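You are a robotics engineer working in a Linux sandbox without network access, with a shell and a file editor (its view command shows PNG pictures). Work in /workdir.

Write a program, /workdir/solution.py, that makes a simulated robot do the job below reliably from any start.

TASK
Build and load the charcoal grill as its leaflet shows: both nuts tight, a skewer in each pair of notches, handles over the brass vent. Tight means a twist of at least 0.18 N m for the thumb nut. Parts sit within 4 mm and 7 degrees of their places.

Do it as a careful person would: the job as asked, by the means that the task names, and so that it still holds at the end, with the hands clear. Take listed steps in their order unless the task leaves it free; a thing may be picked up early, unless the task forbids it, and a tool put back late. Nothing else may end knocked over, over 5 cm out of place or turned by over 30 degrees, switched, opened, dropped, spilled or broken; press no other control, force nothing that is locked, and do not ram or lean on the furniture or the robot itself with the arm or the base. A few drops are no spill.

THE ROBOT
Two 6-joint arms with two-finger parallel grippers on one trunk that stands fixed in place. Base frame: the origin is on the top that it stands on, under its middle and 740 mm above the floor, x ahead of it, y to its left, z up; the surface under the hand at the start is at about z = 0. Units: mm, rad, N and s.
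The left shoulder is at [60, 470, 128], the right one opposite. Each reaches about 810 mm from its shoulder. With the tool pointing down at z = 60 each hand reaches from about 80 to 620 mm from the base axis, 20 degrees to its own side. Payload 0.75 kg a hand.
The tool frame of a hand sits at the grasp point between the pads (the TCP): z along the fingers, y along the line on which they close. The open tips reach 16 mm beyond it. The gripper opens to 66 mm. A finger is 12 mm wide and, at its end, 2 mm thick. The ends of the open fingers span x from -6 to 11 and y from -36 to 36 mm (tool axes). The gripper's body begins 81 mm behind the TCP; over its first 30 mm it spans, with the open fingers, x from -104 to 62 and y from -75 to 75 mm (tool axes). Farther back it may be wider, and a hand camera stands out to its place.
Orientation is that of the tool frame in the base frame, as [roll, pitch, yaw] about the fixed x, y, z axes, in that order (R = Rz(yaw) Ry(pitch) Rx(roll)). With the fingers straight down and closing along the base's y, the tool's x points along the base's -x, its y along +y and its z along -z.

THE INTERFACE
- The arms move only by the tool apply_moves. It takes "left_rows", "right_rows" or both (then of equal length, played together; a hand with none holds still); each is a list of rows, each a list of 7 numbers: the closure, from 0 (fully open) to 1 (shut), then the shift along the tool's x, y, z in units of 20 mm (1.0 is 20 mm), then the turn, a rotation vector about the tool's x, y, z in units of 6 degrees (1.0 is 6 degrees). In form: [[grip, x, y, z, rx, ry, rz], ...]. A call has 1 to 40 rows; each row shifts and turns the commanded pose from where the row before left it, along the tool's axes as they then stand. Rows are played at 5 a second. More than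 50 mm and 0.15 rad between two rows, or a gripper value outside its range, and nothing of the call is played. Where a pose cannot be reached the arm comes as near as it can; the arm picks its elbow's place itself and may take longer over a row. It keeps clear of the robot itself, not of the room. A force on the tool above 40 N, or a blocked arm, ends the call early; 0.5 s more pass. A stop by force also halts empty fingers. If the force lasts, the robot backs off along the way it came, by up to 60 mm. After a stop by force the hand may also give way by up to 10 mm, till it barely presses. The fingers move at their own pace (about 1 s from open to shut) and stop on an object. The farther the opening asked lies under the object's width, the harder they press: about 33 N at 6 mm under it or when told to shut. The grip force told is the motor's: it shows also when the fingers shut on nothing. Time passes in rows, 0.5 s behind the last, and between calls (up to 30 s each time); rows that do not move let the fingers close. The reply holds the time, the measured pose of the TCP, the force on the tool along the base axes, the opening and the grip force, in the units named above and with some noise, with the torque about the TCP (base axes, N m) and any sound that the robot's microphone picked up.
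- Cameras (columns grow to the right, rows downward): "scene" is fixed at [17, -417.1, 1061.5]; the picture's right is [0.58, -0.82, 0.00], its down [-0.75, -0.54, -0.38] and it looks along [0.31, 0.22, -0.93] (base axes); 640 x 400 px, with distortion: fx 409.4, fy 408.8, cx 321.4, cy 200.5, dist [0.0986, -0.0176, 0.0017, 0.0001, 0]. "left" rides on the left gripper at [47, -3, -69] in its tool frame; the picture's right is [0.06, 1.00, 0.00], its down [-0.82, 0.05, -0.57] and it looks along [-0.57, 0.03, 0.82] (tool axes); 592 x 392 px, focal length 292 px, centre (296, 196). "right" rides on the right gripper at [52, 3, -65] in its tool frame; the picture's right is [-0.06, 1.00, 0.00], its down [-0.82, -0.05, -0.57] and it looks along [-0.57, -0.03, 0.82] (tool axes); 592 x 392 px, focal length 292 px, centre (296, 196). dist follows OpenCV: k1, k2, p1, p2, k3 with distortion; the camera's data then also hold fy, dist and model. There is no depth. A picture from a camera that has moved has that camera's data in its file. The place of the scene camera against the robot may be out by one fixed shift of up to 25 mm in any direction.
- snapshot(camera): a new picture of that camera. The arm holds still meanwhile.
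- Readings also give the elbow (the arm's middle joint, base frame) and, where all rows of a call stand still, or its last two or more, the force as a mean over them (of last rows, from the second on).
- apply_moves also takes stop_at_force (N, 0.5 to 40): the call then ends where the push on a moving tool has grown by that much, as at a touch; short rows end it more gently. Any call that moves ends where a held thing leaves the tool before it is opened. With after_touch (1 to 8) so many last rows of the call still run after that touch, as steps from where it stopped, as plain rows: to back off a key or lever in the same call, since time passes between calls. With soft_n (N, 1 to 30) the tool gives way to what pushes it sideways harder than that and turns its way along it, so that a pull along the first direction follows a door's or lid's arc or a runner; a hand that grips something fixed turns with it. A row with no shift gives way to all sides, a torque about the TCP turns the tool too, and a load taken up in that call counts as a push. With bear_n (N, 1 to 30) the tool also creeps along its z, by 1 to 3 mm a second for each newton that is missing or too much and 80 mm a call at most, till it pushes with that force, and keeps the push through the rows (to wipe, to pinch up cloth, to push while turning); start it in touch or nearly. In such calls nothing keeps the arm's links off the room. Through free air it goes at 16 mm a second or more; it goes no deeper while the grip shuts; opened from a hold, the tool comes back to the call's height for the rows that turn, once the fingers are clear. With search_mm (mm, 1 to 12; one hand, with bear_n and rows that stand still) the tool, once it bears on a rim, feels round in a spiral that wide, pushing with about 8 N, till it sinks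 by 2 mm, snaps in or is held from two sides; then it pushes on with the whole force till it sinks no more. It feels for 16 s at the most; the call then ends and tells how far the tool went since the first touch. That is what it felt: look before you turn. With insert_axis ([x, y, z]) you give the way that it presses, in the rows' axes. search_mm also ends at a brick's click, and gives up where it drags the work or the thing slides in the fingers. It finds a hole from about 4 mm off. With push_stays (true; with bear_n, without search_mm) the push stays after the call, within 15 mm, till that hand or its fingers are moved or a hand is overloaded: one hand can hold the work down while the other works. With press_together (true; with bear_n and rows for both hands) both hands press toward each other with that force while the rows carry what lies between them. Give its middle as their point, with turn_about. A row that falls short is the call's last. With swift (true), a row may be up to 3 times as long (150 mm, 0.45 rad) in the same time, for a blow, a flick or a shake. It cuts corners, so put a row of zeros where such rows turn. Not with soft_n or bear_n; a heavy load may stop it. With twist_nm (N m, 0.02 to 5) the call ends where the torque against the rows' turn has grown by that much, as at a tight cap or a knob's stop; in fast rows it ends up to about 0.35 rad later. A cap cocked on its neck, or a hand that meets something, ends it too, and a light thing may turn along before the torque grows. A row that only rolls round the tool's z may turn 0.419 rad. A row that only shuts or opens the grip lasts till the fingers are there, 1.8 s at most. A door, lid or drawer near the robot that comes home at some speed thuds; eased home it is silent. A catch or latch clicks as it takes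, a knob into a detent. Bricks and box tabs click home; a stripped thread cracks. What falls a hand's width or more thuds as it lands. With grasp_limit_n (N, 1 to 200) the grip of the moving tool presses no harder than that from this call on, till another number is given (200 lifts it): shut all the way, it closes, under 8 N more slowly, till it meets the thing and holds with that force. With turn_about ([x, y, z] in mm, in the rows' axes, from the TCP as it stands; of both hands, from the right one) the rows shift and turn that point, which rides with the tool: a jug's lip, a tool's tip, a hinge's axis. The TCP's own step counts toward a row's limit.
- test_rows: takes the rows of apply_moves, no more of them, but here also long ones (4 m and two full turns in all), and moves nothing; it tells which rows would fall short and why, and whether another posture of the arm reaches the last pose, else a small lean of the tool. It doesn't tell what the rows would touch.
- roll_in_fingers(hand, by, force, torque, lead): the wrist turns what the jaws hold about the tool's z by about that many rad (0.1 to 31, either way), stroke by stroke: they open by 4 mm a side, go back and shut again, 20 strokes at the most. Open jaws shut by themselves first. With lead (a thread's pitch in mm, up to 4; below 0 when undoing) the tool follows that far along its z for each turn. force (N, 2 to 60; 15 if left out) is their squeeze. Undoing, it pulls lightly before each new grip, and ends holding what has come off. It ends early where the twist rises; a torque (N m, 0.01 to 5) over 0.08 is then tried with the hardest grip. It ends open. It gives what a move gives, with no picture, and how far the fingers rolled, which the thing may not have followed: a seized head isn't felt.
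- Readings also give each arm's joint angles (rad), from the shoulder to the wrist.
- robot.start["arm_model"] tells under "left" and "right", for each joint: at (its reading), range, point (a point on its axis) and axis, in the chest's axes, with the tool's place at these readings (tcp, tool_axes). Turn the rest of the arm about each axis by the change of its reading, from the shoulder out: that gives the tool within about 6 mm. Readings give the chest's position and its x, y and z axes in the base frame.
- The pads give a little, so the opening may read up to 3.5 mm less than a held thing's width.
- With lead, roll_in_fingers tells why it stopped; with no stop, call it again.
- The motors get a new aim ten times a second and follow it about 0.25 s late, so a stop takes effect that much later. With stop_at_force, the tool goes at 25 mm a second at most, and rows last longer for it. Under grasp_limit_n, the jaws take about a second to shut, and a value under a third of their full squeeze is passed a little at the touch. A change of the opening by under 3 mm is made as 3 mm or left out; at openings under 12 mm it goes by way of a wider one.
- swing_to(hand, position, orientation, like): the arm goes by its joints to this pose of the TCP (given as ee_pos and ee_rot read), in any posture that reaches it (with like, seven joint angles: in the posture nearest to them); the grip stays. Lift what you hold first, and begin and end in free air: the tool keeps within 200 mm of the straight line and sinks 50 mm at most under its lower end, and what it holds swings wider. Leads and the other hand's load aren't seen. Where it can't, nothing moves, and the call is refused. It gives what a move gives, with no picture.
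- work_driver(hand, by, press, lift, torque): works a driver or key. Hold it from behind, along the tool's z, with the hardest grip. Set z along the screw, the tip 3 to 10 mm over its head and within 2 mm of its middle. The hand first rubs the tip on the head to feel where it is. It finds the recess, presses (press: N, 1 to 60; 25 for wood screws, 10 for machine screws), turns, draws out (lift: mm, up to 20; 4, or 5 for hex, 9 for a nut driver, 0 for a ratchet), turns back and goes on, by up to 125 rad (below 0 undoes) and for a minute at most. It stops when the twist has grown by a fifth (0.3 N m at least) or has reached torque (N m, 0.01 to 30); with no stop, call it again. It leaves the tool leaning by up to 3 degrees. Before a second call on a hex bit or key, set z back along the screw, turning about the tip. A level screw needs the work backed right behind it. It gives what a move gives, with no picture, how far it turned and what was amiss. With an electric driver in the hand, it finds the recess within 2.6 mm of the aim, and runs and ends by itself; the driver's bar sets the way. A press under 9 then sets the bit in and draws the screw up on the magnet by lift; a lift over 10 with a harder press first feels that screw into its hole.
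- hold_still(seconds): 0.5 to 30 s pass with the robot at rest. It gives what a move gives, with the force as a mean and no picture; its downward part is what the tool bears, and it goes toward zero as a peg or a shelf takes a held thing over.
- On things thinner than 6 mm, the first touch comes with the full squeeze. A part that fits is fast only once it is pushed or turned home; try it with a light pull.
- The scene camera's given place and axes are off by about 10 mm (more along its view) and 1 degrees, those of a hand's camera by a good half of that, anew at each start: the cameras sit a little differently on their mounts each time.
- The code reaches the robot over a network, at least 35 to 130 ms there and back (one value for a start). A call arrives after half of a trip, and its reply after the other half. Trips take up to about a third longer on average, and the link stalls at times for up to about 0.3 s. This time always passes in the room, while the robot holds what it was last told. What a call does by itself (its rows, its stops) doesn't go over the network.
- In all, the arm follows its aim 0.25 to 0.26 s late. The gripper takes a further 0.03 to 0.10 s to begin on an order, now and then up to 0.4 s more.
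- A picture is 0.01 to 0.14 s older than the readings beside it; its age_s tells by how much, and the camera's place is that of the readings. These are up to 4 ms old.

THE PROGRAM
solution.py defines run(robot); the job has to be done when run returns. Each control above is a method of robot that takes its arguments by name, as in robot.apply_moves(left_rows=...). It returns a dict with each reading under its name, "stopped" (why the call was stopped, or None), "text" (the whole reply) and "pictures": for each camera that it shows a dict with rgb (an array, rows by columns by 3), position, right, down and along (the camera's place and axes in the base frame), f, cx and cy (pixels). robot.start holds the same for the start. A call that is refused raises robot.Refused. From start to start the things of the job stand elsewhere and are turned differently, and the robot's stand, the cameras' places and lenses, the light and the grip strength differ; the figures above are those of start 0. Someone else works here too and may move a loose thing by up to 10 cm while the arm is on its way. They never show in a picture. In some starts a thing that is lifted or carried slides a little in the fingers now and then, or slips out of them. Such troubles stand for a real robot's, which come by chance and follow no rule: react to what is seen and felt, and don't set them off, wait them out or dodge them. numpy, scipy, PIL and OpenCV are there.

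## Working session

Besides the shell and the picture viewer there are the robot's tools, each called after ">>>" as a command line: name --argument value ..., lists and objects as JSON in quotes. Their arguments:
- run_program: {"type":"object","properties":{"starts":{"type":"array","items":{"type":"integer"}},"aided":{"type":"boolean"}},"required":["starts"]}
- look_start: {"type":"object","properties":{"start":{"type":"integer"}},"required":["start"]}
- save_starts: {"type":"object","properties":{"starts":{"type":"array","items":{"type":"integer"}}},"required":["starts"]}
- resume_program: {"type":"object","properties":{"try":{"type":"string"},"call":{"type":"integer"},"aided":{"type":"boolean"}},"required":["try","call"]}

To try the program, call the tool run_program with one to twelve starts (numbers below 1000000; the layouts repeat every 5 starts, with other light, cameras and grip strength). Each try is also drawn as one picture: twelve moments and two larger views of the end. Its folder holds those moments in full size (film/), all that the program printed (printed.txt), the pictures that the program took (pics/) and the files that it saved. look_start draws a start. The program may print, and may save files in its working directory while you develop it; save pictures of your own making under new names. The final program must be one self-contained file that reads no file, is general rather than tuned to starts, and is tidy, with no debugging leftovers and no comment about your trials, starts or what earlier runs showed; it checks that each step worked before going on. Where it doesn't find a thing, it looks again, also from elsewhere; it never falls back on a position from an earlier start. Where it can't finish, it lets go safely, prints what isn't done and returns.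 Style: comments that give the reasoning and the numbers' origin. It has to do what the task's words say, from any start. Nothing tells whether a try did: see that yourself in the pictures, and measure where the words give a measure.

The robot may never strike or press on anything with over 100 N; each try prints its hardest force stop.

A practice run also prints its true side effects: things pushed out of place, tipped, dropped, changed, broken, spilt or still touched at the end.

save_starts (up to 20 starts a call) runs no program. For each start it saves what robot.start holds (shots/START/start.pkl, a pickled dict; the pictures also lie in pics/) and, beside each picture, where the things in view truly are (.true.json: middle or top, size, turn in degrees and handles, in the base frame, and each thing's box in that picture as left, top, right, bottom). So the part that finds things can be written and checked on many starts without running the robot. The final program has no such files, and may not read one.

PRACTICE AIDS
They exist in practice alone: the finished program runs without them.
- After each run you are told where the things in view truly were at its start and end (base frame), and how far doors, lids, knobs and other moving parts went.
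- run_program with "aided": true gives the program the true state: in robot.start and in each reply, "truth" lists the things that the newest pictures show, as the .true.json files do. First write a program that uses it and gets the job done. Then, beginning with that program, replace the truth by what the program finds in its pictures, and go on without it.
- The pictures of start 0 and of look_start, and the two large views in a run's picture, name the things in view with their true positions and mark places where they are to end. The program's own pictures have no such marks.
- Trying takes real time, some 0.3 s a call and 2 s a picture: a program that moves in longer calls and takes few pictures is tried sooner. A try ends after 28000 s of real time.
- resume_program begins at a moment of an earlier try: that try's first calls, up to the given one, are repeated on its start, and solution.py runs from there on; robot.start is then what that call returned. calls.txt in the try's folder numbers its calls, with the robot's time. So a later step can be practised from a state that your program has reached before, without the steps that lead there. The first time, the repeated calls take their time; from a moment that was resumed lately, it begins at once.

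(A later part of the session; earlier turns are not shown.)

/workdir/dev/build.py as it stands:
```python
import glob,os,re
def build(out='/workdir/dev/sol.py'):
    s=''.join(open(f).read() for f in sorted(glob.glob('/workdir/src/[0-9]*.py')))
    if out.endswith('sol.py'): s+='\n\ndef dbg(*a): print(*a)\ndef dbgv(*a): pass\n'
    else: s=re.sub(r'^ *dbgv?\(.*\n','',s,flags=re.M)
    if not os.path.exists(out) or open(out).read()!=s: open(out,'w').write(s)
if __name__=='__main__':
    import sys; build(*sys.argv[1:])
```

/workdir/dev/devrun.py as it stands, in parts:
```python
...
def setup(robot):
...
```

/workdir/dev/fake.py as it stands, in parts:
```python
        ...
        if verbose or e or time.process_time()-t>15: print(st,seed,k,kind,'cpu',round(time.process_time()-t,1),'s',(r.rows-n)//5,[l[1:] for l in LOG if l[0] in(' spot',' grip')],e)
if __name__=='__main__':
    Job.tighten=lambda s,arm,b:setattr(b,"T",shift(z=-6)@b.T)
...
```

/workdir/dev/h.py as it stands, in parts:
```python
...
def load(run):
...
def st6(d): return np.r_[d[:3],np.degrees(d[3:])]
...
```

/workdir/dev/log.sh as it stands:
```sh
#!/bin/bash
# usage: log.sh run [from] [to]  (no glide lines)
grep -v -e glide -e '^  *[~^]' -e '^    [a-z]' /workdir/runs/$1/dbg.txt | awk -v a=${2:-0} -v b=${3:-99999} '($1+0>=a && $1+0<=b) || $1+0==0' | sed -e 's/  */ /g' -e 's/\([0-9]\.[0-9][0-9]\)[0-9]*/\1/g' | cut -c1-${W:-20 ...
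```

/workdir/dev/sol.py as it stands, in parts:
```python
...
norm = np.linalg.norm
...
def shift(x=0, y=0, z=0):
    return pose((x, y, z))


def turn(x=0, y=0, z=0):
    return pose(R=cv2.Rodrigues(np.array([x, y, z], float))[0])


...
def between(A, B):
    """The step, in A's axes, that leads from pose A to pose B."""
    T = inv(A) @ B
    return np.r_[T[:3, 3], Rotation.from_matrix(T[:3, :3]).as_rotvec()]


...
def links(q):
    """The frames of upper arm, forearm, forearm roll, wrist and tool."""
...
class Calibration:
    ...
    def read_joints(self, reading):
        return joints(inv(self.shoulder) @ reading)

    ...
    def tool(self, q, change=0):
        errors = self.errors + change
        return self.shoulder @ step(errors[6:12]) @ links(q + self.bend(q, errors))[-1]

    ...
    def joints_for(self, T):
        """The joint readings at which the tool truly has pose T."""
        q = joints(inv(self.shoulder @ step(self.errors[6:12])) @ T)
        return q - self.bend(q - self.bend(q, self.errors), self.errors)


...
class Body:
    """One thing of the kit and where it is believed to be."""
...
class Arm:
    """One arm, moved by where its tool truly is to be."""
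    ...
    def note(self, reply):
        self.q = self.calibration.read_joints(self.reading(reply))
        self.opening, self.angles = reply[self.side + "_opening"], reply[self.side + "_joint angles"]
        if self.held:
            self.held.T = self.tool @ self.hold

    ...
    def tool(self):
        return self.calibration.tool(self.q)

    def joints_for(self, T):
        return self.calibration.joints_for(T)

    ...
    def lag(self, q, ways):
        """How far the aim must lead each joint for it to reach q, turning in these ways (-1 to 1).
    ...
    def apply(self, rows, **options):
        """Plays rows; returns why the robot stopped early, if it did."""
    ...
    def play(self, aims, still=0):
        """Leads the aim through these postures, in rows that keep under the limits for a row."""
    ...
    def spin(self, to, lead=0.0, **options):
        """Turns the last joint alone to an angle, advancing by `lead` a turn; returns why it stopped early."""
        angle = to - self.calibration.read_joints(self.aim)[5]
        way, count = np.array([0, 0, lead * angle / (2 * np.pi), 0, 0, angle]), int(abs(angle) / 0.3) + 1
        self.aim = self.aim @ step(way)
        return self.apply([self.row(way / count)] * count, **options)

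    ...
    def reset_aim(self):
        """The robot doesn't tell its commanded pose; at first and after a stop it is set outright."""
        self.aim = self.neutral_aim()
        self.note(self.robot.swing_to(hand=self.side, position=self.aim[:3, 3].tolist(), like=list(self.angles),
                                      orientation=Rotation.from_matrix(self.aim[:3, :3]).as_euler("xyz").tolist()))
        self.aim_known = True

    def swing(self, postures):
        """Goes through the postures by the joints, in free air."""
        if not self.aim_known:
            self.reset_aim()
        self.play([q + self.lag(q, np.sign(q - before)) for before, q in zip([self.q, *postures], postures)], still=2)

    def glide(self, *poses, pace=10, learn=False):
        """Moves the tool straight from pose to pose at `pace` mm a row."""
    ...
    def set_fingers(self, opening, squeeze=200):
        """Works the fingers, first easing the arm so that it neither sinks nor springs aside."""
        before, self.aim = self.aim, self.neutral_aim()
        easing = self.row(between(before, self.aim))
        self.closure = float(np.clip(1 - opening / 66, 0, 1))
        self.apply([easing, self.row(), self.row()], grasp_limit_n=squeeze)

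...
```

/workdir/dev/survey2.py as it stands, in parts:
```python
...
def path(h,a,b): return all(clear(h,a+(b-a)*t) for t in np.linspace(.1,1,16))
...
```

View /workdir/v/a.png

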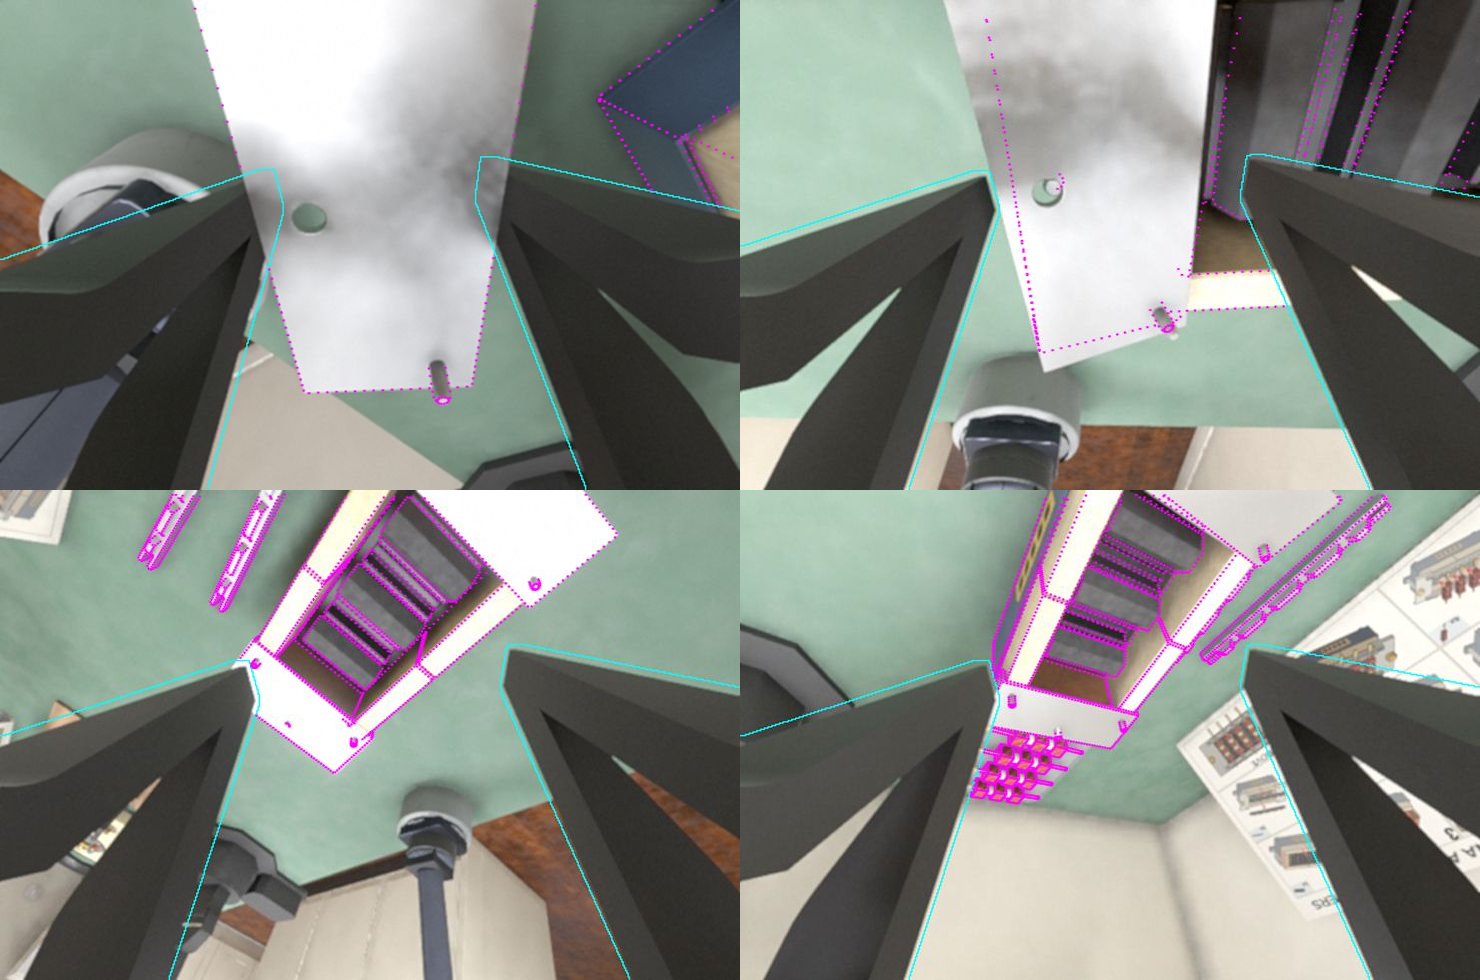

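```bash
cd /workdir && for s in 27 28; do W=130 dev/log.sh 035_start$s | grep -e STEP -e placed -e stroke -e ' nut \[1' -e ' nut \[-1' -e 'led in' -e lowered -e jiggle -e ' grill' | awk '/STEP 10/{p=1} p' | sed -e 's/real.*//' -e 's/stopped in.*/STOP/' -e 's/ -\?0\. -\?0\. -\?0\. \]/]/' -e 's/None//' | tr '\n' '|' | sed 's/|[0-9]* == /\n/g'; echo; done
```

```text
442 == STEP 10 clamp t 853.5 |478 led in [-0.4 0.1 14.4]|480 lowered 0.60 [ 0.4 0.1 0.6]|488 grill [-0.1 0.2 -0. -0. 0. -0.4] (0.75, 872)|488 placed clamp [ 0.8 -0.2 0.3 -0.7 -0.3 0.4] (0.86, 436)
STEP 11 clamp t 944.2 |520 led in [-0.1 -0. 14.3]|522 lowered 0.44 [1.3 0.3 0.4]|530 grill [-0. 0.3 -0. 0. -0. 0.3] (0.83, 906)|530 placed clamp [ 0.5 -0.5 -0.1 -0.8 -0. -0. ] (0.93, 394)
STEP 12 nut t 1025.2 |551 led in [-0.3 0.4 6.3]|552 lowered 0.89 [-0.3 0.1 0.9]|556 nut [124.3 0.4 104.2] 6.83 0 (0.82, 85)|566 stroke 2.69 23.8 [ 0.1 -0.3 15.8] |570 stroke 2.68 24.8 [-0.3 -0.6 16.1] |574 stroke 2.67 24.1 [-3.3 -2.3 16.3] |577 nut [125.2 -2.4 102. ] 4.71 0 (0.74, 85)|587 stroke 2.68 24.8 [-2.2 -1.9 15.1] |591 stroke 2.68 24.1 [-5.5 -4.4 15.8] |595 stroke 2.68 24.5 [-12.7 -9.1 18. ] |598 nut [129. -3.5 101.7] 4.32 0 (0.09, 64)|607 stroke -1.44 21.7 [-3.9 -8.5 16.2] STOP|610 !! roll_in_fingers ['fingers rolled: 2.00', 'strokes: 2']|613 nut [131.3 -11. 99.1] 1.75 0 (0.72, 85)|623 stroke 0.83 24.5 [-0.1 0.8 15.1] STOP|626 !! roll_in_fingers ['fingers rolled: 0.0', 'strokes: 2', 'stopped: the twist at the wrist rose to the torque asked for']|629 nut [131.1 -10.8 98.2] 0.88 1 (0.84, 85)|639 !! roll_in_fingers ['fingers rolled: 0.0', 'strokes: 2', 'stopped: the twist at the wrist rose to the torque asked for']|642 nut [131.1 -10.5 98.2] 0.88 2 (0.92, 85)|649 grill [ 6.6 -4.3 -0. 0. 0. -3.1] (0.70, 1385)|649 placed nut [-0.3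 0.5 -5.8 -0. -0.1 3.7] (0.93, 139)
STEP 13 nut t 1284.7 |666 led in [ 0.2 -0.7 4.8]|667 lowered 0.80 [ 0. 0.7 0.8]|671 nut [-125.1 -0.6 104.4] 7.14 0 (0.77, 85)|681 stroke 2.69 24.1 [-0.8 -1.8 13.4] |685 stroke 2.69 25.2 [-0.8 0.1 20.4] |689 stroke 2.68 24.1 [-0.8 1.6 26.3] |692 nut [-125. -1.6 101.6] 4.28 0 (0.87, 85)|702 stroke 2.68 24.8 [ 0. -0.8 15.3] |706 stroke 2.69 24.5 [ 0. -0.7 19.6] |710 stroke 2.69 24.1 [ 0.1 -0.2 27.4] |713 nut [-125.1 -1.7 99. ] 1.69 0 (0.89, 85)|723 stroke 2.02 24.5 [-0.2 0.6 18.6] STOP|726 !! roll_in_fingers ['fingers rolled: 0.08', 'strokes: 2', 'stopped: the twist at the wrist rose to the torque asked for']|729 nut [-124.9 -1.4 98.4] 1.12 1 (0.92, 85)|736 !! roll_in_fingers ['fingers rolled: 0.20', 'strokes: 2', 'stopped: the twist at the wrist rose to the torque asked for']|739 nut [-125.4 -1.4 98.1] 0.82 2 (0.90, 85)|746 grill [ 0.1 -0.7 -0. 0. -0. 0.5] (0.88, 1231)|746 placed nut [ 0.6 0.1 -6.4 0.2 0.2 0.2] (0.94, 194)
STEP 14 rest t 1488.0 |782 led in [-0.9 -0.5 14.7]|784 lowered -0.60 [-1. 0.2 -0.6]|792 grill [ 0.3 0.3 -0. 0. 0. -0.1] (0.78, 1356)|792 placed rest [-1. -0.3 -0.7 -2.4 -0.2 0.3] (0.82, 841)
STEP 15 rest t 1565.3 |807 grill [-0.1 0.5 -0. 0. 0. 0.5] (0.64, 805)|814 led in [-0.2 0.6 12.8]|816 lowered -0.34 [-0.5 0.4 -0.3]|824 grill [-0.4 -0.5 0. 0. 0. -0.5] (0.77, 805)|824 placed rest [-1.6 -0.9 -0. -3.1 0.1 0.5] (0.82, 730)
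STEP 16 skewer t 1622.3 |839 grill [ 0.2 -0.2 0. 0. 0. -0.1] (0.79, 812)|846 led in [-0.8 -1.8 10.]|847 lowered 0.95 [-0.9 0.4 1.]|855 grill [ 0.3 -0.1 0. 0. -0. 0.1] (0.81, 1084)|855 placed skewer [-0.6 -3.9 -0.4 -8.2 1.3 0.2] (0.59, 580)
STEP 17 skewer t 1684.8 |871 led in [-0.9 1.8 10.8]|872 lowered 0.52 [-0.4 1.5 0.5]|880 grill [-0.5 -0. -0.] (0.83, 1134)|880 placed skewer [ -0.1 -4.8 0.5 -12.8 0.2 -0.4] (0.62, 733)
STEP 18 skewer t 1731.2 |898 led in [-0.4 0.3 11.2]|899 lowered -0.35 [-0.2 0.2 -0.4]|907 grill [ 0.3 0.2 -0. 0. 0. -0.1] (0.81, 890)|907 placed skewer [-2.4 1.5 -0.1 7.7 0. -0.1] (0.79, 721)
STEP 19 skewer t 1783.9 |927 led in [-2. -0.9 10.5]|928 lowered -0.06 [-0.5 1.2 -0.1]|936 grill [ 0.1 -0. 0. 0. 0. 0.1] (0.87, 853)|936 placed skewer [-1.8 1.5 -0.4 6.4 0.1 -0.2] (0.82, 695)|
428 == STEP 10 clamp t 823.2 |460 led in [ 1.2 -0.3 15.8]|462 lowered 0.32 [ 0.3 -0.4 0.3]|470 grill [ 0.4 0. -0. 0. -0. 0.1] (0.85, 1155)|470 placed clamp [ 0.4 -0.1 0.9 -0.7 -0.1 -0.5] (0.89, 378)
STEP 11 clamp t 895.2 |511 led in [-0.4 -0.3 15.1]|513 lowered 0.36 [-0.1 -0.1 0.4]|521 grill [-1.2 0.2 -0. 0. -0. 0.1] (0.71, 844)|521 placed clamp [ 0.2 1. 0.5 -1. 0.1 -0.1] (0.86, 343)
STEP 12 nut t 983.1 |538 led in [0.9 0.1 7.2]|539 lowered 3.63 [ 0.6 -0.7 3.6]|541 jiggled 1.5 0.74|545 nut [126.7 -0.3 105.1] 7.75 0 (0.70, 86)|552 stroke 2.68 24.8 [-0.1 -0.1 14.9] |556 stroke 2.67 23.9 [-4.1 -3.9 15.4] |560 stroke 2.68 25.1 [-9.2 -7.6 17.2] |563 nut [128.4 -6.5 99.6] 2.24 0 (0.36, 85)|573 stroke 2.68 23.9 [-2.7 0.4 16.3] |577 stroke 2.68 24.8 [-4.5 -2.7 17.7] |581 stroke 2.68 24.5 [-9.9 -6.8 21.2] |584 nut [131.1 -13.4 94.8] -2.57 0 (0.38, 72)|594 stroke 2.31 22.0 [-2.2 7.6 20.6] STOP|597 !! roll_in_fingers ['fingers rolled: 0.22', 'strokes: 2', 'stopped: the twist at the wrist rose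 to the torque asked for']|600 nut [133.3 -7.9 99.1] 1.78 1 (0.64, 86)|610 !! roll_in_fingers ['fingers rolled: 0.64', 'strokes: 2', 'stopped: the twist at the wrist rose to the torque asked for']|613 nut [133.6 -9.3 98.9] 1.55 2 (0.8, 85)|620 grill [ 8.3 -4.3 -0. -0. 0. -2.1] (0.61, 1403)|620 placed nut [-0.2 -0.1 -5.9 -0.1 0. 1.6] (0.90, 166)
STEP 13 nut t 1214.6 |640 led in [ 0.6 0.2 5.]|641 lowered 0.42 [ 0.8 -0.1 0.4]|645 nut [-125.1 0.6 104.2] 6.85 0 (0.84, 85)|655 stroke 2.68 24.8 [ 0.1 -1.1 14. ] |659 stroke 2.69 23.9 [-2.3 -2.6 15.6] |663 stroke 2.69 25.1 [-4. -3.5 18.1] |666 nut [-124.1 -4.4 101. ] 3.67 0 (0.92, 86)|676 stroke 2.69 23.9 [-2.1 -2.3 15.1] |680 stroke 2.69 25.1 [-6.2 -4.2 19. ] |684 stroke 2.69 24.5 [-10.4 -6.3 24.2] |687 nut [-122. -11.5 92.3] -5.03 0 (0.49, 68)|697 stroke 1.18 23.9 [-4.5 -0.2 21.8] STOP|700 !! roll_in_fingers ['fingers rolled: 2.00', 'strokes: 2']|703 nut [-122.4 -15.8 97.3] 0.01 0 (0.86, 85)|714 stroke -1.60 0.0 [-25.3 -1.5 17. ] STOP|717 !! roll_in_fingers ['fingers rolled: 0.0', 'strokes: 0', 'stopped: the jaws are shut, and hold nothing']|720 nut [-123.5 -15.3 98.2] 0.92 0 (0.84, 75)|731 stroke -2.59 24.2 [ 0.3 0.7 15.7] STOP|734 !! roll_in_fingers ['fingers rolled: 0.20', 'strokes: 2', 'stopped: the twist at the wrist rose to the torque asked for']|737 nut [-123.2 -15.2 98.1] 0.80 1 (0.91, 85)|745 !! roll_in_fingers ['fingers rolled: 0.20', 'strokes: 2', 'stopped: the twist at the wrist rose to the torque asked for']|748 nut [-123.7 -15.3 98.1] 0.78 2 (0.95, 86)|755 grill [ 1.4 -7.6 -0. 0. 0. 3.2] (0.66, 1294)|755 placed nut [-0.1 0.4 -5.4 -0.6 0. -3.5] (0.94, 163)
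STEP 14 rest t 1493.4 |771 led in [ 0.1 -0.2 13.8]|773 lowered 4.22 [ 0.1 -0.6 4.2]|775 jiggled 1.5 4.13|777 jiggled 2.5 -1.48|785 grill [-0.5 0.1 -0. 0. 0. 0.3] (0.76, 1236)|785 placed rest [ 1.1 -0.3 -0.1 -0.4 0. -0.7] (0.90, 978)
STEP 15 rest t 1542.2 |800 led in [-0.7 -0.1 14.2]|802 lowered 1.59 [-0.1 0.6 1.6]|810 grill [ 0.5 0.3 0.] (0.79, 1284)|810 placed rest [ 1. 0.6 -0.5 -0.6 -0.3 -0.2] (0.84, 839)
STEP 16 skewer t 1584.5 |825 led in [ 0.5 -0. 11.3]|826 lowered 0.38 [-0.3 -0.1 0.4]|834 grill [-0.2 0.3 0. -0. 0. 0.4] (0.66, 1309)|834 placed skewer [-0.7 -0.3 -0.7 -4.7 0.8 -0.4] (0.80, 725)
STEP 17 skewer t 1628.8 |849 led in [-0.2 0.4 12.]|851 lowered 0.87 [ 1.5 0.3 0.9]|859 grill [-0.1 -1.1 -0. 0. -0. -0.5] (0.75, 1257)|859 placed skewer [ 0.6 1.3 0.5 8.8 -0.1 0.6] (0.80, 715)
STEP 18 skewer t 1674.8 |876 led in [-0.2 -0.1 11.5]|878 lowered -0.25 [ 0.5 0.8 -0.3]|886 grill [ 0.2 -0. -0. -0. -0. 0.1] (0.69, 942)|886 placed skewer [-0.4 2.1 -0.5 7.2 0.3 -0.1] (0.82, 669)
STEP 19 skewer t 1720.2 |900 led in [-0. -0.1 11.1]|901 lowered -0.00 [ 0.4 0.4 -0.]|909 grill [-0.3 0.1 0. -0. 0. 0.1] (0.72, 779)|909 placed skewer [-0.6 1.5 0.8 8.2 0. 0.1] (0.80, 722)|
```

```bash
cd /workdir && cat > dev/exp4.py <<'EOF'
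from devrun import *
def run(robot):
    robot=setup(robot);arm=Arm(robot,'right');log=sol.dbg
    def st(tag):
        a=arm.calibration.read_joints(arm.aim)
        log(tag,(arm.tool[:3,3]-T[:3,3]).round(2),'aim-q',((a-arm.q-arm.lag(arm.q,0))*1000).round(1),'q',((arm.q-arm.joints_for(T))*1000)[:5].round(1))
    np.set_printoptions(precision=2)
    T=shift(290,-240,130)@DOWN;T=T@turn(z=-arm.joints_for(T)[5])
    arm.swing([arm.joints_for(shift(z=40)@T)]);arm.glide(T);st('down')
    arm.note(robot.hold_still(seconds=5));st('wait')
    arm.set_fingers(40);st('ease')
    arm.note(robot.hold_still(seconds=5));st('wait')
    arm.set_fingers(40);st('ease')
    for k in range(2):
        arm.spin(-2.7);st('spin-')
        arm.set_fingers(25);st('ease')
        arm.spin(2.7,0,twist_nm=0.5);st('spin+')
        arm.set_fingers(40);st('ease')
    arm.spin(0);st('spin0')
    arm.glide(shift(z=30)@T,T);st('down')
    for j in (0,1,2,4):
        for d in [2,2,-4,-4,-4,-4,-4,-4,-4,-4] if j in(1,2) else [2,2,2,-2,-2,-2,-2,-2]:
            a=arm.calibration.read_joints(arm.aim);a[j]+=d/1000;arm.play([a]);st(f'j{j} {d}')
        arm.glide(shift(z=20)@T,T);st('down')
EOF
cat > solution.py <<'EOF'
import sys; sys.path.insert(0,'/workdir/dev')
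from exp4 import run
EOF
```

```text
(no output)
```

>>> run_program --starts '[26]'

```text
start 26: the program ran to its end; ended at 82 s after 57 calls; force stops 0; side effects: none; picture: runs/036_start26/film.png
truly, at the start (base frame, mm): grill case middle [286.0, -145.0, 53.0], turned -78.0 degrees; long firebrick middle [182.0, 18.0, 39.0], turned 6.0 degrees; long firebrick middle [187.0, 81.0, 39.0], turned -29.0 degrees; long firebrick middle [460.0, 85.0, 39.0], turned -5.0 degrees; long firebrick middle [365.0, 133.0, 39.0], turned 1.0 degrees; short firebrick middle [159.0, 186.0, 39.0], turned 18.0 degrees; short firebrick middle [437.0, 221.0, 39.0], turned -21.0 degrees; fire grate middle [527.0, -399.0, 9.0], turned -82.0 degrees; charcoal log middle [496.0, 6.0, 13.0], turned 5.0 degrees; charcoal log middle [504.0, -94.0, 13.0], turned 5.0 degrees; charcoal log middle [515.0, -245.0, 13.0], turned 20.0 degrees; brick clamp middle [172.0, 288.0, 14.0], turned -65.0 degrees; brick clamp middle [382.0, 326.0, 14.0], turned -87.0 degrees; skewer rest middle [401.0, -82.0, 10.0], turned -79.0 degrees; skewer rest middle [458.0, -57.0, 10.0], turned -88.0 degrees; tuna skewer middle [350.0, -379.0, 15.0], turned -85.0 degrees
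truly, at the end (base frame, mm): grill case middle [286.0, -145.0, 53.0], turned -78.0 degrees; long firebrick middle [182.0, 18.0, 39.0], turned 6.0 degrees; long firebrick middle [187.0, 81.0, 39.0], turned -29.0 degrees; long firebrick middle [460.0, 85.0, 39.0], turned -5.0 degrees; long firebrick middle [365.0, 133.0, 39.0], turned 1.0 degrees; short firebrick middle [159.0, 186.0, 39.0], turned 18.0 degrees; short firebrick middle [437.0, 221.0, 39.0], turned -21.0 degrees; fire grate middle [527.0, -399.0, 9.0], turned -82.0 degrees; charcoal log middle [496.0, 6.0, 13.0], turned 5.0 degrees; charcoal log middle [504.0, -94.0, 13.0], turned 5.0 degrees; charcoal log middle [515.0, -245.0, 13.0], turned 20.0 degrees; brick clamp middle [172.0, 288.0, 14.0], turned -65.0 degrees; brick clamp middle [382.0, 326.0, 14.0], turned -87.0 degrees; skewer rest middle [401.0, -82.0, 10.0], turned -79.0 degrees; skewer rest middle [458.0, -57.0, 10.0], turned -88.0 degrees; tuna skewer middle [350.0, -379.0, 15.0], turned -85.0 degrees
```

```bash
cd /workdir && dev/log.sh 036_start26
```

```text
3 down [ 1. -0.2 -0.4] aim-q [ 3.9 8.9 7.7 0.2 -0.7 4.2] q [-2.2 1. 0.3 -0.6 -3.3]
4 wait [ 1. -0.2 -0.4] aim-q [ 3.9 8.9 7.7 0.2 -0.7 4.2] q [-2.2 1. 0.3 -0.6 -3.3]
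5 ease [ 1. -0.2 -0.4] aim-q [-0. 0. 0. 0. -0. -0.] q [-2.2 1. 0.3 -0.6 -3.3]
6 wait [ 1. -0.2 -0.4] aim-q [-0. 0. 0. 0. -0. -0.] q [-2.2 1. 0.3 -0.6 -3.3]
7 ease [ 1. -0.2 -0.4] aim-q [-0. 0. 0. 0. -0. -0.] q [-2.2 1. 0.3 -0.6 -3.3]
8 spin- [ 1. -0.1 -0.3] aim-q [-0.1 -2.1 1.4 -0.2 -2.8 -8.8] q [-2.2 2.5 -1.8 -0.4 -0.5]
9 ease [ 1.2 0.1 -0.4] aim-q [-0.5 0.1 -0.5 0.9 2.2 1.2] q [-1.6 2.3 -1.3 -1.3 -2.7]
10 spin+ [ 0.8 -0.3 -0.3] aim-q [-0.3 0.5 -0.6 0.5 -0.5 2.6] q [-1.9 1.9 -1.1 -0.8 -0. ]
11 ease [ 0.7 -0.4 -0.3] aim-q [ 0.2 -0.3 0.4 -0.3 -1.3 -0.7] q [-2.1 2.3 -1.5 -0.5 1.3]
12 spin- [ 0.9 -0.3 -0.3] aim-q [-0.2 -0.2 0.2 0.7 0. -5.6] q [-1.7 2.1 -1.4 -1.5 -0.1]
13 ease [ 0.8 -0.4 -0.3] aim-q [ 0. 0.4 -0.5 0. 0.1 1. ] q [-1.7 1.7 -0.9 -1.5 -0.1]
14 spin+ [ 0.7 -0.4 -0.3] aim-q [ 0.5 -0.2 0.2 -1.2 -1.4 2.1] q [-2.2 2.3 -1.6 -0.3 1.3]
15 ease [ 0.7 -0.4 -0.3] aim-q [ 0. -0. 0. -0. -0. -2.] q [-2.2 2.3 -1.6 -0.3 1.3]
16 spin0 [ 0.8 -0.3 -0.3] aim-q [-0.8 1.5 -0.4 1.3 2.2 -3. ] q [-1.4 1.5 -0.6 -1.7 -0.8]
17 down [ 1. -0.1 0.1] aim-q [ 1.4 10.5 7.6 1.7 -0.3 1. ] q [-1.4 -0.6 0.4 -1.7 -3.7]
18 j0 2 [0.7 0.4 0.3] aim-q [ 1.7 10.3 8.6 1.7 -1. -0.7] q [ 0.3 -0.4 -0.6 -1.7 -3. ]
19 j0 2 [0.7 0.4 0.3] aim-q [ 3.7 10.3 8.6 1.7 -1. -0.7] q [ 0.3 -0.4 -0.6 -1.7 -3. ]
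20 j0 2 [0.7 0.4 0.3] aim-q [ 5.7 10.3 8.6 1.7 -1. -0.7] q [ 0.3 -0.4 -0.6 -1.7 -3. ]
21 j0 -2 [ 0.1 -0.1 -0.6] aim-q [ 3.5 9.2 6.6 1.7 -2. -1.9] q [ 0.5 0.7 1.3 -1.7 -2. ]
22 j0 -2 [ 0. 0. -1.3] aim-q [ 1. 9. 4.4 1.7 1.5 -2.4] q [ 1. 0.8 3.6 -1.7 -5.5]
23 j0 -2 [ 0. 0. -1.3] aim-q [-1. 9. 4.4 1.7 1.5 -2.4] q [ 1. 0.8 3.6 -1.7 -5.5]
24 j0 -2 [ 0. 0. -1.3] aim-q [-3. 9. 4.4 1.7 1.5 -2.4] q [ 1. 0.8 3.6 -1.7 -5.5]
25 j0 -2 [ 0. 0. -1.5] aim-q [-5. 8.2 4.6 1.7 1.1 -2.4] q [ 1. 1.7 3.4 -1.7 -5.1]
26 down [0.3 0.3 0.5] aim-q [-1. 11. 8.5 1.7 -2.6 0.6] q [ 1. -1.1 -0.5 -1.7 -1.4]
27 j1 2 [ 0.5 0.4 -1.5] aim-q [-0.8 9.5 5.5 1.7 2.9 0.9] q [ 0.8 2.4 2.5 -1.7 -6.9]
28 j1 2 [ 0.5 0.4 -2.5] aim-q [-0.8 7.8 6.1 1.7 1.9 -0.1] q [ 0.8 6.1 1.8 -1.7 -5.9]
29 j1 -4 [ 0.5 0.4 -2.5] aim-q [-0.8 3.8 6.1 1.7 1.9 -0.1] q [ 0.8 6.1 1.8 -1.7 -5.9]
30 j1 -4 [ 0.3 0.2 -2.5] aim-q [-0.8 -0.5 6.6 1.7 -0.1 -0.1] q [ 0.8 6.5 1.4 -1.7 -3.9]
31 j1 -4 [ 0.5 0.4 -2.5] aim-q [-0.8 -4.2 6.1 1.7 1.9 -0.1] q [ 0.8 6.1 1.8 -1.7 -5.9]
32 j1 -4 [ 0.1 -0. -2.4] aim-q [-0.8 -8.2 6.5 1.7 -1.4 -0.1] q [ 0.8 6.1 1.5 -1.7 -2.6]
33 j1 -4 [ 0.2 0.2 -2.4] aim-q [ -1. -11.6 5.8 1.7 0.7 -0.4] q [ 1. 5.5 2.2 -1.7 -4.7]
34 j1 -4 [ 0.3 -0.1 -0.5] aim-q [-0.1 -8.7 4.5 1.7 2. 1.5] q [ 0.1 -1.5 3.5 -1.7 -6. ]
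35 j1 -4 [ 0.4 -0.1 0.8] aim-q [ 0.1 -9.6 5.5 1.7 0.9 0.7] q [-0.1 -4.6 2.5 -1.7 -4.9]
36 j1 -4 [ 0.2 -0.3 1.1] aim-q [ 0.1 -12.4 5.2 1.7 -0. 0.7] q [-0.1 -5.9 2.8 -1.7 -4. ]
37 down [ 0.2 -0.2 0. ] aim-q [-0.1 8.6 9.4 1.7 -6.2 1.5] q [ 0.1 1.3 -1.4 -1.7 2.2]
38 j2 2 [ 0.2 0. -0.8] aim-q [-0.5 7.3 10.2 1.7 -3.6 1.1] q [ 0.5 2.6 -0.2 -1.7 -0.4]
39 j2 2 [-0.4 -0.7 -2.2] aim-q [-0.3 7.9 6.4 1.7 0.5 1.3] q [ 0.3 1.9 5.6 -1.7 -4.5]
40 j2 -4 [-0.4 -0.7 -2.4] aim-q [-0.3 7.7 2. 1.7 1.2 1.3] q [ 0.3 2.2 6. -1.7 -5.2]
41 j2 -4 [-0.2 -0.5 -2.7] aim-q [-0.3 6.5 -1.7 1.7 2.1 2.3] q [ 0.3 3.4 5.7 -1.7 -6.1]
42 j2 -4 [ 0.1 -0.3 -3. ] aim-q [-0.1 5.1 -5.1 1.7 2.9 2.5] q [ 0.1 4.9 5. -1.7 -6.9]
43 j2 -4 [ 0.5 0.2 -2.9] aim-q [-0.9 5.1 -8.7 2.8 5.5 1.3] q [ 0.9 4.9 4.7 -2.8 -9.5]
44 j2 -4 [ 1.3 0.9 -1.7] aim-q [-0.1 5. -8.4 1.7 4.3 2.5] q [ 0.1 4.9 0.3 -1.7 -8.3]
45 j2 -4 [ 2.1 1.8 -0.5] aim-q [-0.3 5.1 -8.2 1.7 4. 2.3] q [ 0.3 4.8 -3.8 -1.7 -8. ]
46 j2 -4 [3.2 2.7 1.3] aim-q [ 0.1 6.5 -7.4 1.7 3.9 2.8] q [-0.1 3.5 -8.6 -1.7 -7.9]
47 j2 -4 [3.8 3.5 1.8] aim-q [-0.3 4.6 -7.4 1.7 2.9 2.3] q [ 0.3 5.4 -12.6 -1.7 -6.9]
48 down [0.5 0.1 0.1] aim-q [-0.1 8.7 9.8 1.7 -4.5 2.5] q [ 0.1 1.2 -1.8 -1.7 0.5]
49 j4 2 [0.5 0.1 0.1] aim-q [-0.1 8.7 9.8 1.7 -2.5 2.5] q [ 0.1 1.2 -1.8 -1.7 0.5]
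50 j4 2 [-0.3 -0.4 -0.7] aim-q [-0.8 9.4 6.1 1.7 0.4 1.9] q [ 0.8 0.5 1.9 -1.7 -0.4]
51 j4 2 [-0.7 -1. -1.9] aim-q [-0.3 9. 2.3 1.7 4.6 3.3] q [ 0.3 0.9 5.7 -1.7 -2.6]
52 j4 -2 [-0.8 -1. -2. ] aim-q [-0.6 9.1 1.8 1.7 3. 3.1] q [ 0.6 0.8 6.2 -1.7 -3. ]
53 j4 -2 [-0.7 -1. -2. ] aim-q [-0.3 8.9 2. 1.7 0.9 3.3] q [ 0.3 1. 5.9 -1.7 -2.9]
54 j4 -2 [-0.6 -1. -2.8] aim-q [-0.1 5.9 2.7 1.7 -1.7 3.5] q [ 0.1 4. 5.3 -1.7 -2.3]
55 j4 -2 [-0.6 -1. -2.8] aim-q [-0.1 5.9 2.7 1.7 -3.7 3.5] q [ 0.1 4. 5.3 -1.7 -2.3]
56 j4 -2 [-0.1 -0.5 -2.8] aim-q [-0.1 6.2 2.3 1.7 -1.6 2.5] q [ 0.1 3.7 5.6 -1.7 -6.4]
57 down [ 0.3 -0.1 -0.5] aim-q [-0.1 10.1 5.9 1.7 -0.2 0.5] q [ 0.1 -0.3 2.1 -1.7 -3.8]
```

```bash
cd /workdir/dev && cat > t.py <<'EOF'
from h import *
for s in (26,27,28):
    for k in (6,12,14):
        try: job=pickle.load(open(f'/workdir/runs/035_start{s}/state{k}.pkl','rb'))[0]
        except: continue
        print(s,k,(job.right.learnt_lag*1000).round(1).tolist(), ((job.right.calibration.read_joints(job.right.aim)-job.right.q)*1000).round(1))
EOF
python t.py; awk '$1>=613 && $1<=645' ../runs/035_start26/dbg.txt | grep -v TRUTH | sed 's/  */ /g' | cut -c1-160; sed -n 617,632p ../runs/035_start26/calls.txt | cut -c1-330
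```

```text
26 6 [[-2.4, 3.7, 0.6, -1.7, -13.1, -2.7], [1.1, -1.9, 9.5, 1.9, -2.0, 0.4]] [  1.8 -10.1   0.8  -9.3 -10.2   5.4]
26 12 [[-0.4, 3.6, -0.4, -8.3, -11.0, -0.4], [2.6, 6.0, -1.4, -1.6, -3.9, 2.2]] [  7.6  -9.4   3.4  -8.5 -18.3  11.6]
27 6 [[1.9, -0.6, -0.0, -4.0, 5.1, 2.6], [1.2, -2.3, -0.1, -3.9, 1.5, 2.0]] [  0.1  -1.5 -27.6  -3.9  12.9   0.9]
27 12 [[0.8, -0.7, -7.2, -4.4, 14.8, 1.8], [1.9, -0.4, -9.9, -4.7, 7.4, 1.3]] [  5.5   2.2 -32.2  -6.   11.3  10.1]
27 14 [[-0.5, 2.5, -1.0, -2.5, -10.1, 1.8], [2.9, -2.6, 11.7, 0.8, 0.3, 3.3]] [ -5.1  -4.5 -17.2  -1.3   1.6  -6.8]
28 6 [[-1.1, 1.6, -2.5, -2.3, 4.6, 5.0], [0.1, 5.7, -8.9, -2.9, 1.3, 5.0]] [  0.3  -0.9 -17.7  -6.4   1.6   4.8]
28 12 [[1.6, 1.3, -1.6, -4.8, -1.7, 4.7], [4.1, 6.2, -5.7, -2.0, -0.5, 5.8]] [ 3.5 -8.8 -5.9 -2.3 -7.4  6.1]
28 14 [[-1.7, -0.4, 0.9, 0.2, -2.0, -1.1], [1.3, 2.7, 3.0, 1.1, -0.6, 2.9]] [ -2.2  -1.  -23.    0.9   4.7   2. ]
615 glide [ 1.6 -0.6 3.1] [ 0.3 -0.1 0.1] [ 1.3 1.1 9.7 5.7 -9.7 -2.9] [ 1. -1. 1. -1. -1. 1.]
616 glide [-0.3 0.8 0.8] [-0.1 0. 0.3] [-1.4 -0.4 3.4 -1.9 -3.8 -5.1] [ 1. 1. 1. 1. -1. -1.]
617 glide [ 0.3 -0.2 2. ] [0.1 0. 0.1] [ 0.2 1.7 5.3 1.5 -7.8 -1.8] [-0. 1. 1. -0. -1. 0.]
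618 glide [1.1 1. 2.4] [-0. -0.1 -0. ] [ 0.3 -0.3 9. -0.9 -6.5 1.2] [-0. 1. 1. -0. -1. 0.]
619 glide [ 0.4 -0.2 0.5] [0.1 0. 0.2] [ 0.4 -0.5 2.4 1.5 -2.7 -3.6] [-0. 1. 1. -0. -1. 0.]
622 stroke 2.6947563350299832 23.8 [-0.9 -0.5 16.8] None
626 stroke 2.6899337603662947 24.8 [-6.3 -4.2 19.9] None
630 stroke 2.688931377397139 24.5 [-13.7 -8.6 24.8] None
632 glide [0.5 0.7 6.9] [ 0.2 0.1 -0.3] [ -0.2 1.1 22.4 -0.9 -27.2 4.8] [ 0. -1. -1. 0. 1. -1.]
633 nut [126.7 -0.4 101. ] 3.6314605930728163 0 (0.08757062146892655, 59)
636 glide [ 2.9 -1.5 1.8] [ 0.3 0.2 -0. ] [ 5.8 -4.2 11.1 5.7 -9.8 4.4] [-1. 1. 1. -1. -1. 1.]
637 glide [1.5 0.2 1.6] [-0.1 0.2 -0. ] [ 3.6 -3.7 10. -1.9 -9.1 4.7] [ 1. 1. 1. 1. -1. 1.]
638 glide [1.2 0.4 3.4] [-0. -0.1 -0. ] [ 1.9 2. 9.9 -0.7 -9.7 2.4] [-0. 1. 1. -0. -1. 0.]
639 glide [0.4 0.1 1.6] [-0.1 -0.2 0.1] [ 1.7 2.9 2.3 -1.9 -2.1 0.8] [-0. 1. 1. -0. -1. 0.]
640 glide [ 0.6 -0.3 1.2] [ 0.1 0. -0. ] [ 1.1 0.3 4. 1.5 -5.1 0.9] [-0. 1. 1. -0. -1. 0.]
643 stroke 2.6849661009120016 21.0 [-2.3 2.1 17.1] None
617 1224.0 s apply_moves
618 1225.4 s apply_moves
619 1226.8 s apply_moves
620 1229.2 s apply_moves
621 1230.8 s apply_moves
622 1235.7 s apply_moves
623 1237.3 s apply_moves
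624 1241.7 s apply_moves
625 1243.1 s apply_moves
626 1247.3 s apply_moves
627 1248.7 s apply_moves
628 1252.8 s apply_moves
629 1254.4 s apply_moves
630 1261.0 s apply_moves
631 1262.4 s apply_moves
632 1266.2 s apply_moves
```

```bash
cd /workdir/dev && cat > lagv.py <<'EOF'
from h import *
def recs(run):
    f=open(f'/workdir/runs/{run}/lag.pkl','rb');R=[]
    while True:
        try: R.append(pickle.load(f))
        except EOFError: return R
class A:
    learnt_lag=np.zeros((2,6))
if __name__=='__main__':
  for run in sys.argv[1:]:
    G=[]
    for side,kind,q,w,aim,dq in recs(run):
        if side!='right' or w[1]<.9 or w[2]<.9: continue
        a=A();a.held=kind and Body(kind,None)
        d=(links(aim)[-1]-links(q+Arm.lag(a,q,w))[-1])[:3,3]
        if G and G[-1][0]==kind and norm(G[-1][1]-q)<.3: G[-1][2].append(d)
        else: G.append((kind,q,[d]))
    print(run)
    print(' | '.join(f"{(k or '-')[:5]} {np.mean(d,0).round().astype(int)}".replace('  ',' ').replace('[ ','[') for k,q,d in G))
EOF
python lagv.py 035_start26 035_start27 035_start28 027_start21
```

```text
035_start26
- [1 1 0] | long [0 1 1] | - [-2 1 -2] | long [-1 2 -1] | - [-1 1 -2] | long [0 2 -2] | - [0 1 0] | long [-1 0 -2] | - [0 0 -2] | short [3 -2 -3] | - [1 0 -2] | short [-1 0 -2] | - [1 2 -3] | grate [0 2 0] | - [1 3 -2] | log [-1 1 -2] | - [0 1 -2] | log [0 0 -2] | - [0 3 4] | log [-1 1 -2] | - [1 2 -3] | clamp [1 1 -4] | - [2 2 -4] | clamp [1 2 -2] | - [2 3 -3] | nut [1 2 -4] | - [0 1 -6] | - [0 0 -1] | nut [0 -1 -2]
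035_start27
- [0 0 -1] | long [1 1 0] | - [-1 -1 0] | long [-1 -1 0] | - [-1 -1 0] | long [-1 -1 0] | - [-1 0 0] | long [-1 0 0] | - [0 -1 1] | short [0 0 3] | - [0 -1 1] | short [-1 -1 1] | - [0 2 2] | grate [1 1 6] | - [1 0 3] | log [1 0 3] | - [2 -1 3] | log [1 -2 2] | - [1 -2 4] | log [1 -1 3] | - [0 0 2] | clamp [0 0 3] | - [0 0 3] | clamp [0 0 4] | - [2 0 4] | nut [1 -1 2] | - [0 0 0] | - [-2 0 -1] | nut [-1 0 -1] | - [-1 -1 -1] | - [-1 0 0] | rest [2 1 0] | - [-2 0 0] | rest [-1 0 2] | - [0 1 -1] | rest [1 -1 1] | - [0 1 1] | skewe [0 1 1] | - [1 1 1] | skewe [1 1 1] | - [1 1 0] | skewe [1 1 1] | - [2 2 0] | skewe [2 2 2]
035_start28
- [-1 0 1] | long [0 -2 0] | - [0 -1 -1] | long [0 0 1] | - [1 -1 1] | long [0 -1 0] | - [0 0 0] | long [0 -1 0] | - [1 1 0] | short [1 0 0] | - [1 2 -1] | short [1 0 -1] | - [0 0 0] | grate [1 1 2] | - [0 1 1] | log [0 1 0] | - [1 0 0] | log [0 1 0] | - [0 1 0] | log [0 1 0] | - [0 1 -1] | clamp [-1 1 -1] | - [0 3 -2] | clamp [0 2 -1] | - [0 1 -1] | nut [0 1 -2] | - [0 0 -4] | - [1 -1 -1] | nut [0 -1 1] | - [0 -1 -3] | - [0 -1 0] | rest [0 0 1] | - [-2 0 0] | rest [-1 0 2] | - [-1 1 1] | skewe [-1 0 2] | - [-1 0 0] | skewe [-2 0 1] | - [-2 1 0] | skewe [-2 -1 1] | - [-1 1 1] | skewe [-2 -1 1]
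027_start21
- [-4 1 -1] | nut [-2 0 1] | - [-3 0 -1] | - [0 1 -1] | nut [0 -1 -1] | - [0 -1 -3] | - [-1 -1 -5] | rest [-1 0 1] | - [0 0 0] | rest [0 -1 0] | - [0 1 -1] | skewe [1 0 -1] | - [-1 0 -1] | skewe [1 0 0] | - [0 1 0] | skewe [1 0 0] | - [-2 -1 -4] | skewe [1 0 -1]
```

```bash
cd /workdir && cat > dev/exp4.py <<'EOF'
from devrun import *
def run(robot):
    robot=setup(robot);arm=Arm(robot,'right');log=sol.dbg
    def st(tag):
        a=arm.calibration.read_joints(arm.aim)
        log(tag,round(robot.t,1),st6(between(T,arm.tool)).round(2),'aim-q',((a-arm.q-arm.lag(arm.q,0))*1000).round(1))
    np.set_printoptions(precision=2)
    T=shift(330,-240,190)@DOWN;T=T@turn(z=-arm.joints_for(T)[5])
    arm.swing([arm.joints_for(shift(z=40)@T)]);arm.glide(T);st('down')
    for v in (0.004,0.004,0.004,0.014,0.014,0.016,0.016,0.0014,0.0014,0.0014):
        arm.apply([[0,0,0,v,0,0,v]]*40);st(v)
    arm.reset_aim();st('reset')
    for k in range(6): arm.glide(shift(z=6)@T,T);st('down')
    for k in range(3):
        arm.reset_aim();st('reset');arm.glide(shift(z=6)@T,T);st('down')
    for k in range(6): arm.glide(shift(z=6)@T);arm.glide(T,pace=1.1);st('slow')
EOF
```

```text
(no output)
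```

>>> run_program --starts '[26]'

```text
start 26: the program ran to its end; ended at 128 s after 38 calls; force stops 0; side effects: none; picture: runs/037_start26/film.png
truly, at the start (base frame, mm): grill case middle [286.0, -145.0, 53.0], turned -78.0 degrees; long firebrick middle [182.0, 18.0, 39.0], turned 6.0 degrees; long firebrick middle [187.0, 81.0, 39.0], turned -29.0 degrees; long firebrick middle [460.0, 85.0, 39.0], turned -5.0 degrees; long firebrick middle [365.0, 133.0, 39.0], turned 1.0 degrees; short firebrick middle [159.0, 186.0, 39.0], turned 18.0 degrees; short firebrick middle [437.0, 221.0, 39.0], turned -21.0 degrees; fire grate middle [527.0, -399.0, 9.0], turned -82.0 degrees; charcoal log middle [496.0, 6.0, 13.0], turned 5.0 degrees; charcoal log middle [504.0, -94.0, 13.0], turned 5.0 degrees; charcoal log middle [515.0, -245.0, 13.0], turned 20.0 degrees; brick clamp middle [172.0, 288.0, 14.0], turned -65.0 degrees; brick clamp middle [382.0, 326.0, 14.0], turned -87.0 degrees; skewer rest middle [401.0, -82.0, 10.0], turned -79.0 degrees; skewer rest middle [458.0, -57.0, 10.0], turned -88.0 degrees; tuna skewer middle [350.0, -379.0, 15.0], turned -85.0 degrees
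truly, at the end (base frame, mm): grill case middle [286.0, -145.0, 53.0], turned -78.0 degrees; long firebrick middle [182.0, 18.0, 39.0], turned 6.0 degrees; long firebrick middle [187.0, 81.0, 39.0], turned -29.0 degrees; long firebrick middle [460.0, 85.0, 39.0], turned -5.0 degrees; long firebrick middle [365.0, 133.0, 39.0], turned 1.0 degrees; short firebrick middle [159.0, 186.0, 39.0], turned 18.0 degrees; short firebrick middle [437.0, 221.0, 39.0], turned -21.0 degrees; fire grate middle [527.0, -399.0, 9.0], turned -82.0 degrees; charcoal log middle [496.0, 6.0, 13.0], turned 5.0 degrees; charcoal log middle [504.0, -94.0, 13.0], turned 5.0 degrees; charcoal log middle [515.0, -245.0, 13.0], turned 20.0 degrees; brick clamp middle [172.0, 288.0, 14.0], turned -65.0 degrees; brick clamp middle [382.0, 326.0, 14.0], turned -87.0 degrees; skewer rest middle [401.0, -82.0, 10.0], turned -79.0 degrees; skewer rest middle [458.0, -57.0, 10.0], turned -88.0 degrees; tuna skewer middle [350.0, -379.0, 15.0], turned -85.0 degrees
```

```bash
cd /workdir && dev/log.sh 037_start26
```

```text
3 down 4.8 [-0.83 -0.57 0.3 0.03 -0. -0.17] aim-q [-0.3 7.7 10.3 0.2 -3.5 3.4]
4 0.00 13.3 [-1.26 -0.68 4.7 0.02 0. 0.46] aim-q [ 0.1 4.3 -0.4 0. 10.6 -7.2]
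5 0.00 21.9 [ 0.02 -0.64 8.8 -0.03 0.06 1.43] aim-q [ 0.5 5.8 -16.1 -1. 23.7 -23.6]
6 0.00 30.5 [ 0.16 -0.65 13.5 -0.03 0.11 2. ] aim-q [ 0.5 3.1 -28.7 -0.9 38.1 -33.6]
7 0.01 39.1 [-0.84 -0.71 24. 0.04 -0.11 5.5 ] aim-q [ -0.1 -4. -55.8 0.4 76.2 -95.4]
8 0.01 47.7 [-0.41 -0.75 36.2 0.03 -0.11 8.59] aim-q [ 0.1 -11.6 -88.3 0.3 116.3 -149.3]
9 0.01 56.3 [-0.72 -1.01 48.4 -0.03 0.05 12.66] aim-q [ 1.6 -24.8 -114.3 -1. 152.6 -218.5]
10 0.01 64.9 [-1.21 -0.9 60.1 -0.02 -0. 16.5 ] aim-q [ 1.1 -37.1 -139.9 -0.8 191.5 -286. ]
11 0.00 73.5 [-0.62 -0.66 61.3 0.06 0.18 17.24] aim-q [ -0.1 -38.7 -142.1 0.3 191.8 -300.5]
12 0.00 82.0 [-0.76 -0.65 61.3 0.07 0.13 17.53] aim-q [ -0.3 -38.6 -142.3 0.6 192.8 -305.8]
13 0.00 90.6 [-0.14 -0.91 61.8 0.06 0.18 17.82] aim-q [ 0.6 -37.8 -145.1 0.2 193.8 -309.8]
14 reset 91.4 [-0.13 -0.77 61.8 0.05 0.3 17.7 ] aim-q [-0.1 -1.1 1.4 -0.6 -2.2 2.1]
15 down 94.0 [ 0.09 0.21 -1.3 0.03 0.11 -0. ] aim-q [ -0.9 10. 12.9 0.6 -10.5 -1. ]
16 down 95.4 [-0.38 -0.32 -0.2 0.09 -0. -0.06] aim-q [ 0. 9.3 10. 1.6 -4.9 0.8]
17 down 96.8 [-0.21 0.09 -0.6 -0.03 0. -0.06] aim-q [ 0.1 10. 10.5 -0.6 -6.1 1.2]
18 down 98.2 [-0.74 -0.37 -0.7 0.09 -0. -0.17] aim-q [ 0.1 8.4 12.9 1.6 -6.8 3. ]
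19 down 99.6 [-0.7 0.06 -1.8 0.03 -0. -0.17] aim-q [ -0.5 8.9 15.9 0.6 -10.3 2.5]
20 down 101.0 [-0.34 0.24 0.5 0.09 -0. -0.06] aim-q [-1.6 9.2 7.9 1.6 -2.6 -0.8]
21 reset 101.8 [-0.05 0.22 0.5 0.09 0.11 -0.06] aim-q [ 0.1 -0.4 0.5 -0. -2.1 0.1]
22 down 103.2 [-0.45 0.53 -0.6 -0.09 0. -0.29] aim-q [-0.6 9.2 11.5 -1.6 -6.3 4.6]
23 reset 104.0 [ 0.11 0.49 -0.6 -0.09 0.17 -0.23] aim-q [ 0.1 -0.1 0.1 0. -3. -0.9]
24 down 105.4 [-0.85 0.07 0. -0.03 0. -0.17] aim-q [ 0.1 7.7 11.3 -0.6 -4.5 3.2]
25 reset 106.2 [-0.83 0.21 0.2 -0.03 0.11 -0.29] aim-q [-0.4 -1.3 0.9 0. -1.6 1.6]
26 down 107.6 [-0.79 -0.15 0. 0.09 0. 0.11] aim-q [-0.5 7.9 11.1 1.6 -4.5 -2.7]
28 slow 111.2 [-0.21 0.09 -1.2 -0.09 -0.11 -0.06] aim-q [ 1.8 5.7 10.7 -3.2 -5.8 3.4]
30 slow 114.7 [ 0.01 -0.78 0.6 0.09 -0.23 -0.17] aim-q [2.6 9.4 3.2 3.2 2.5 6.1]
32 slow 117.9 [-0.46 -0.39 -1.1 0.09 -0.11 -0.17] aim-q [ 0.6 10.4 11.4 3.2 -5.6 5. ]
34 slow 121.5 [-0.8 -0.29 -0.3 -0.09 -0.17 -0.17] aim-q [ 2.7 5.1 9.7 -3.2 -2.1 7. ]
36 slow 124.9 [-0.12 -0.63 -0.1 0.09 -0.29 -0.17] aim-q [ 1.8 13.3 4.9 3.2 1.2 5.7]
38 slow 128.3 [ 0.08 -0.72 -0.1 0.09 -0.11 0.11] aim-q [ 1.6 12. 6.4 3.2 -2. 0.9]
```

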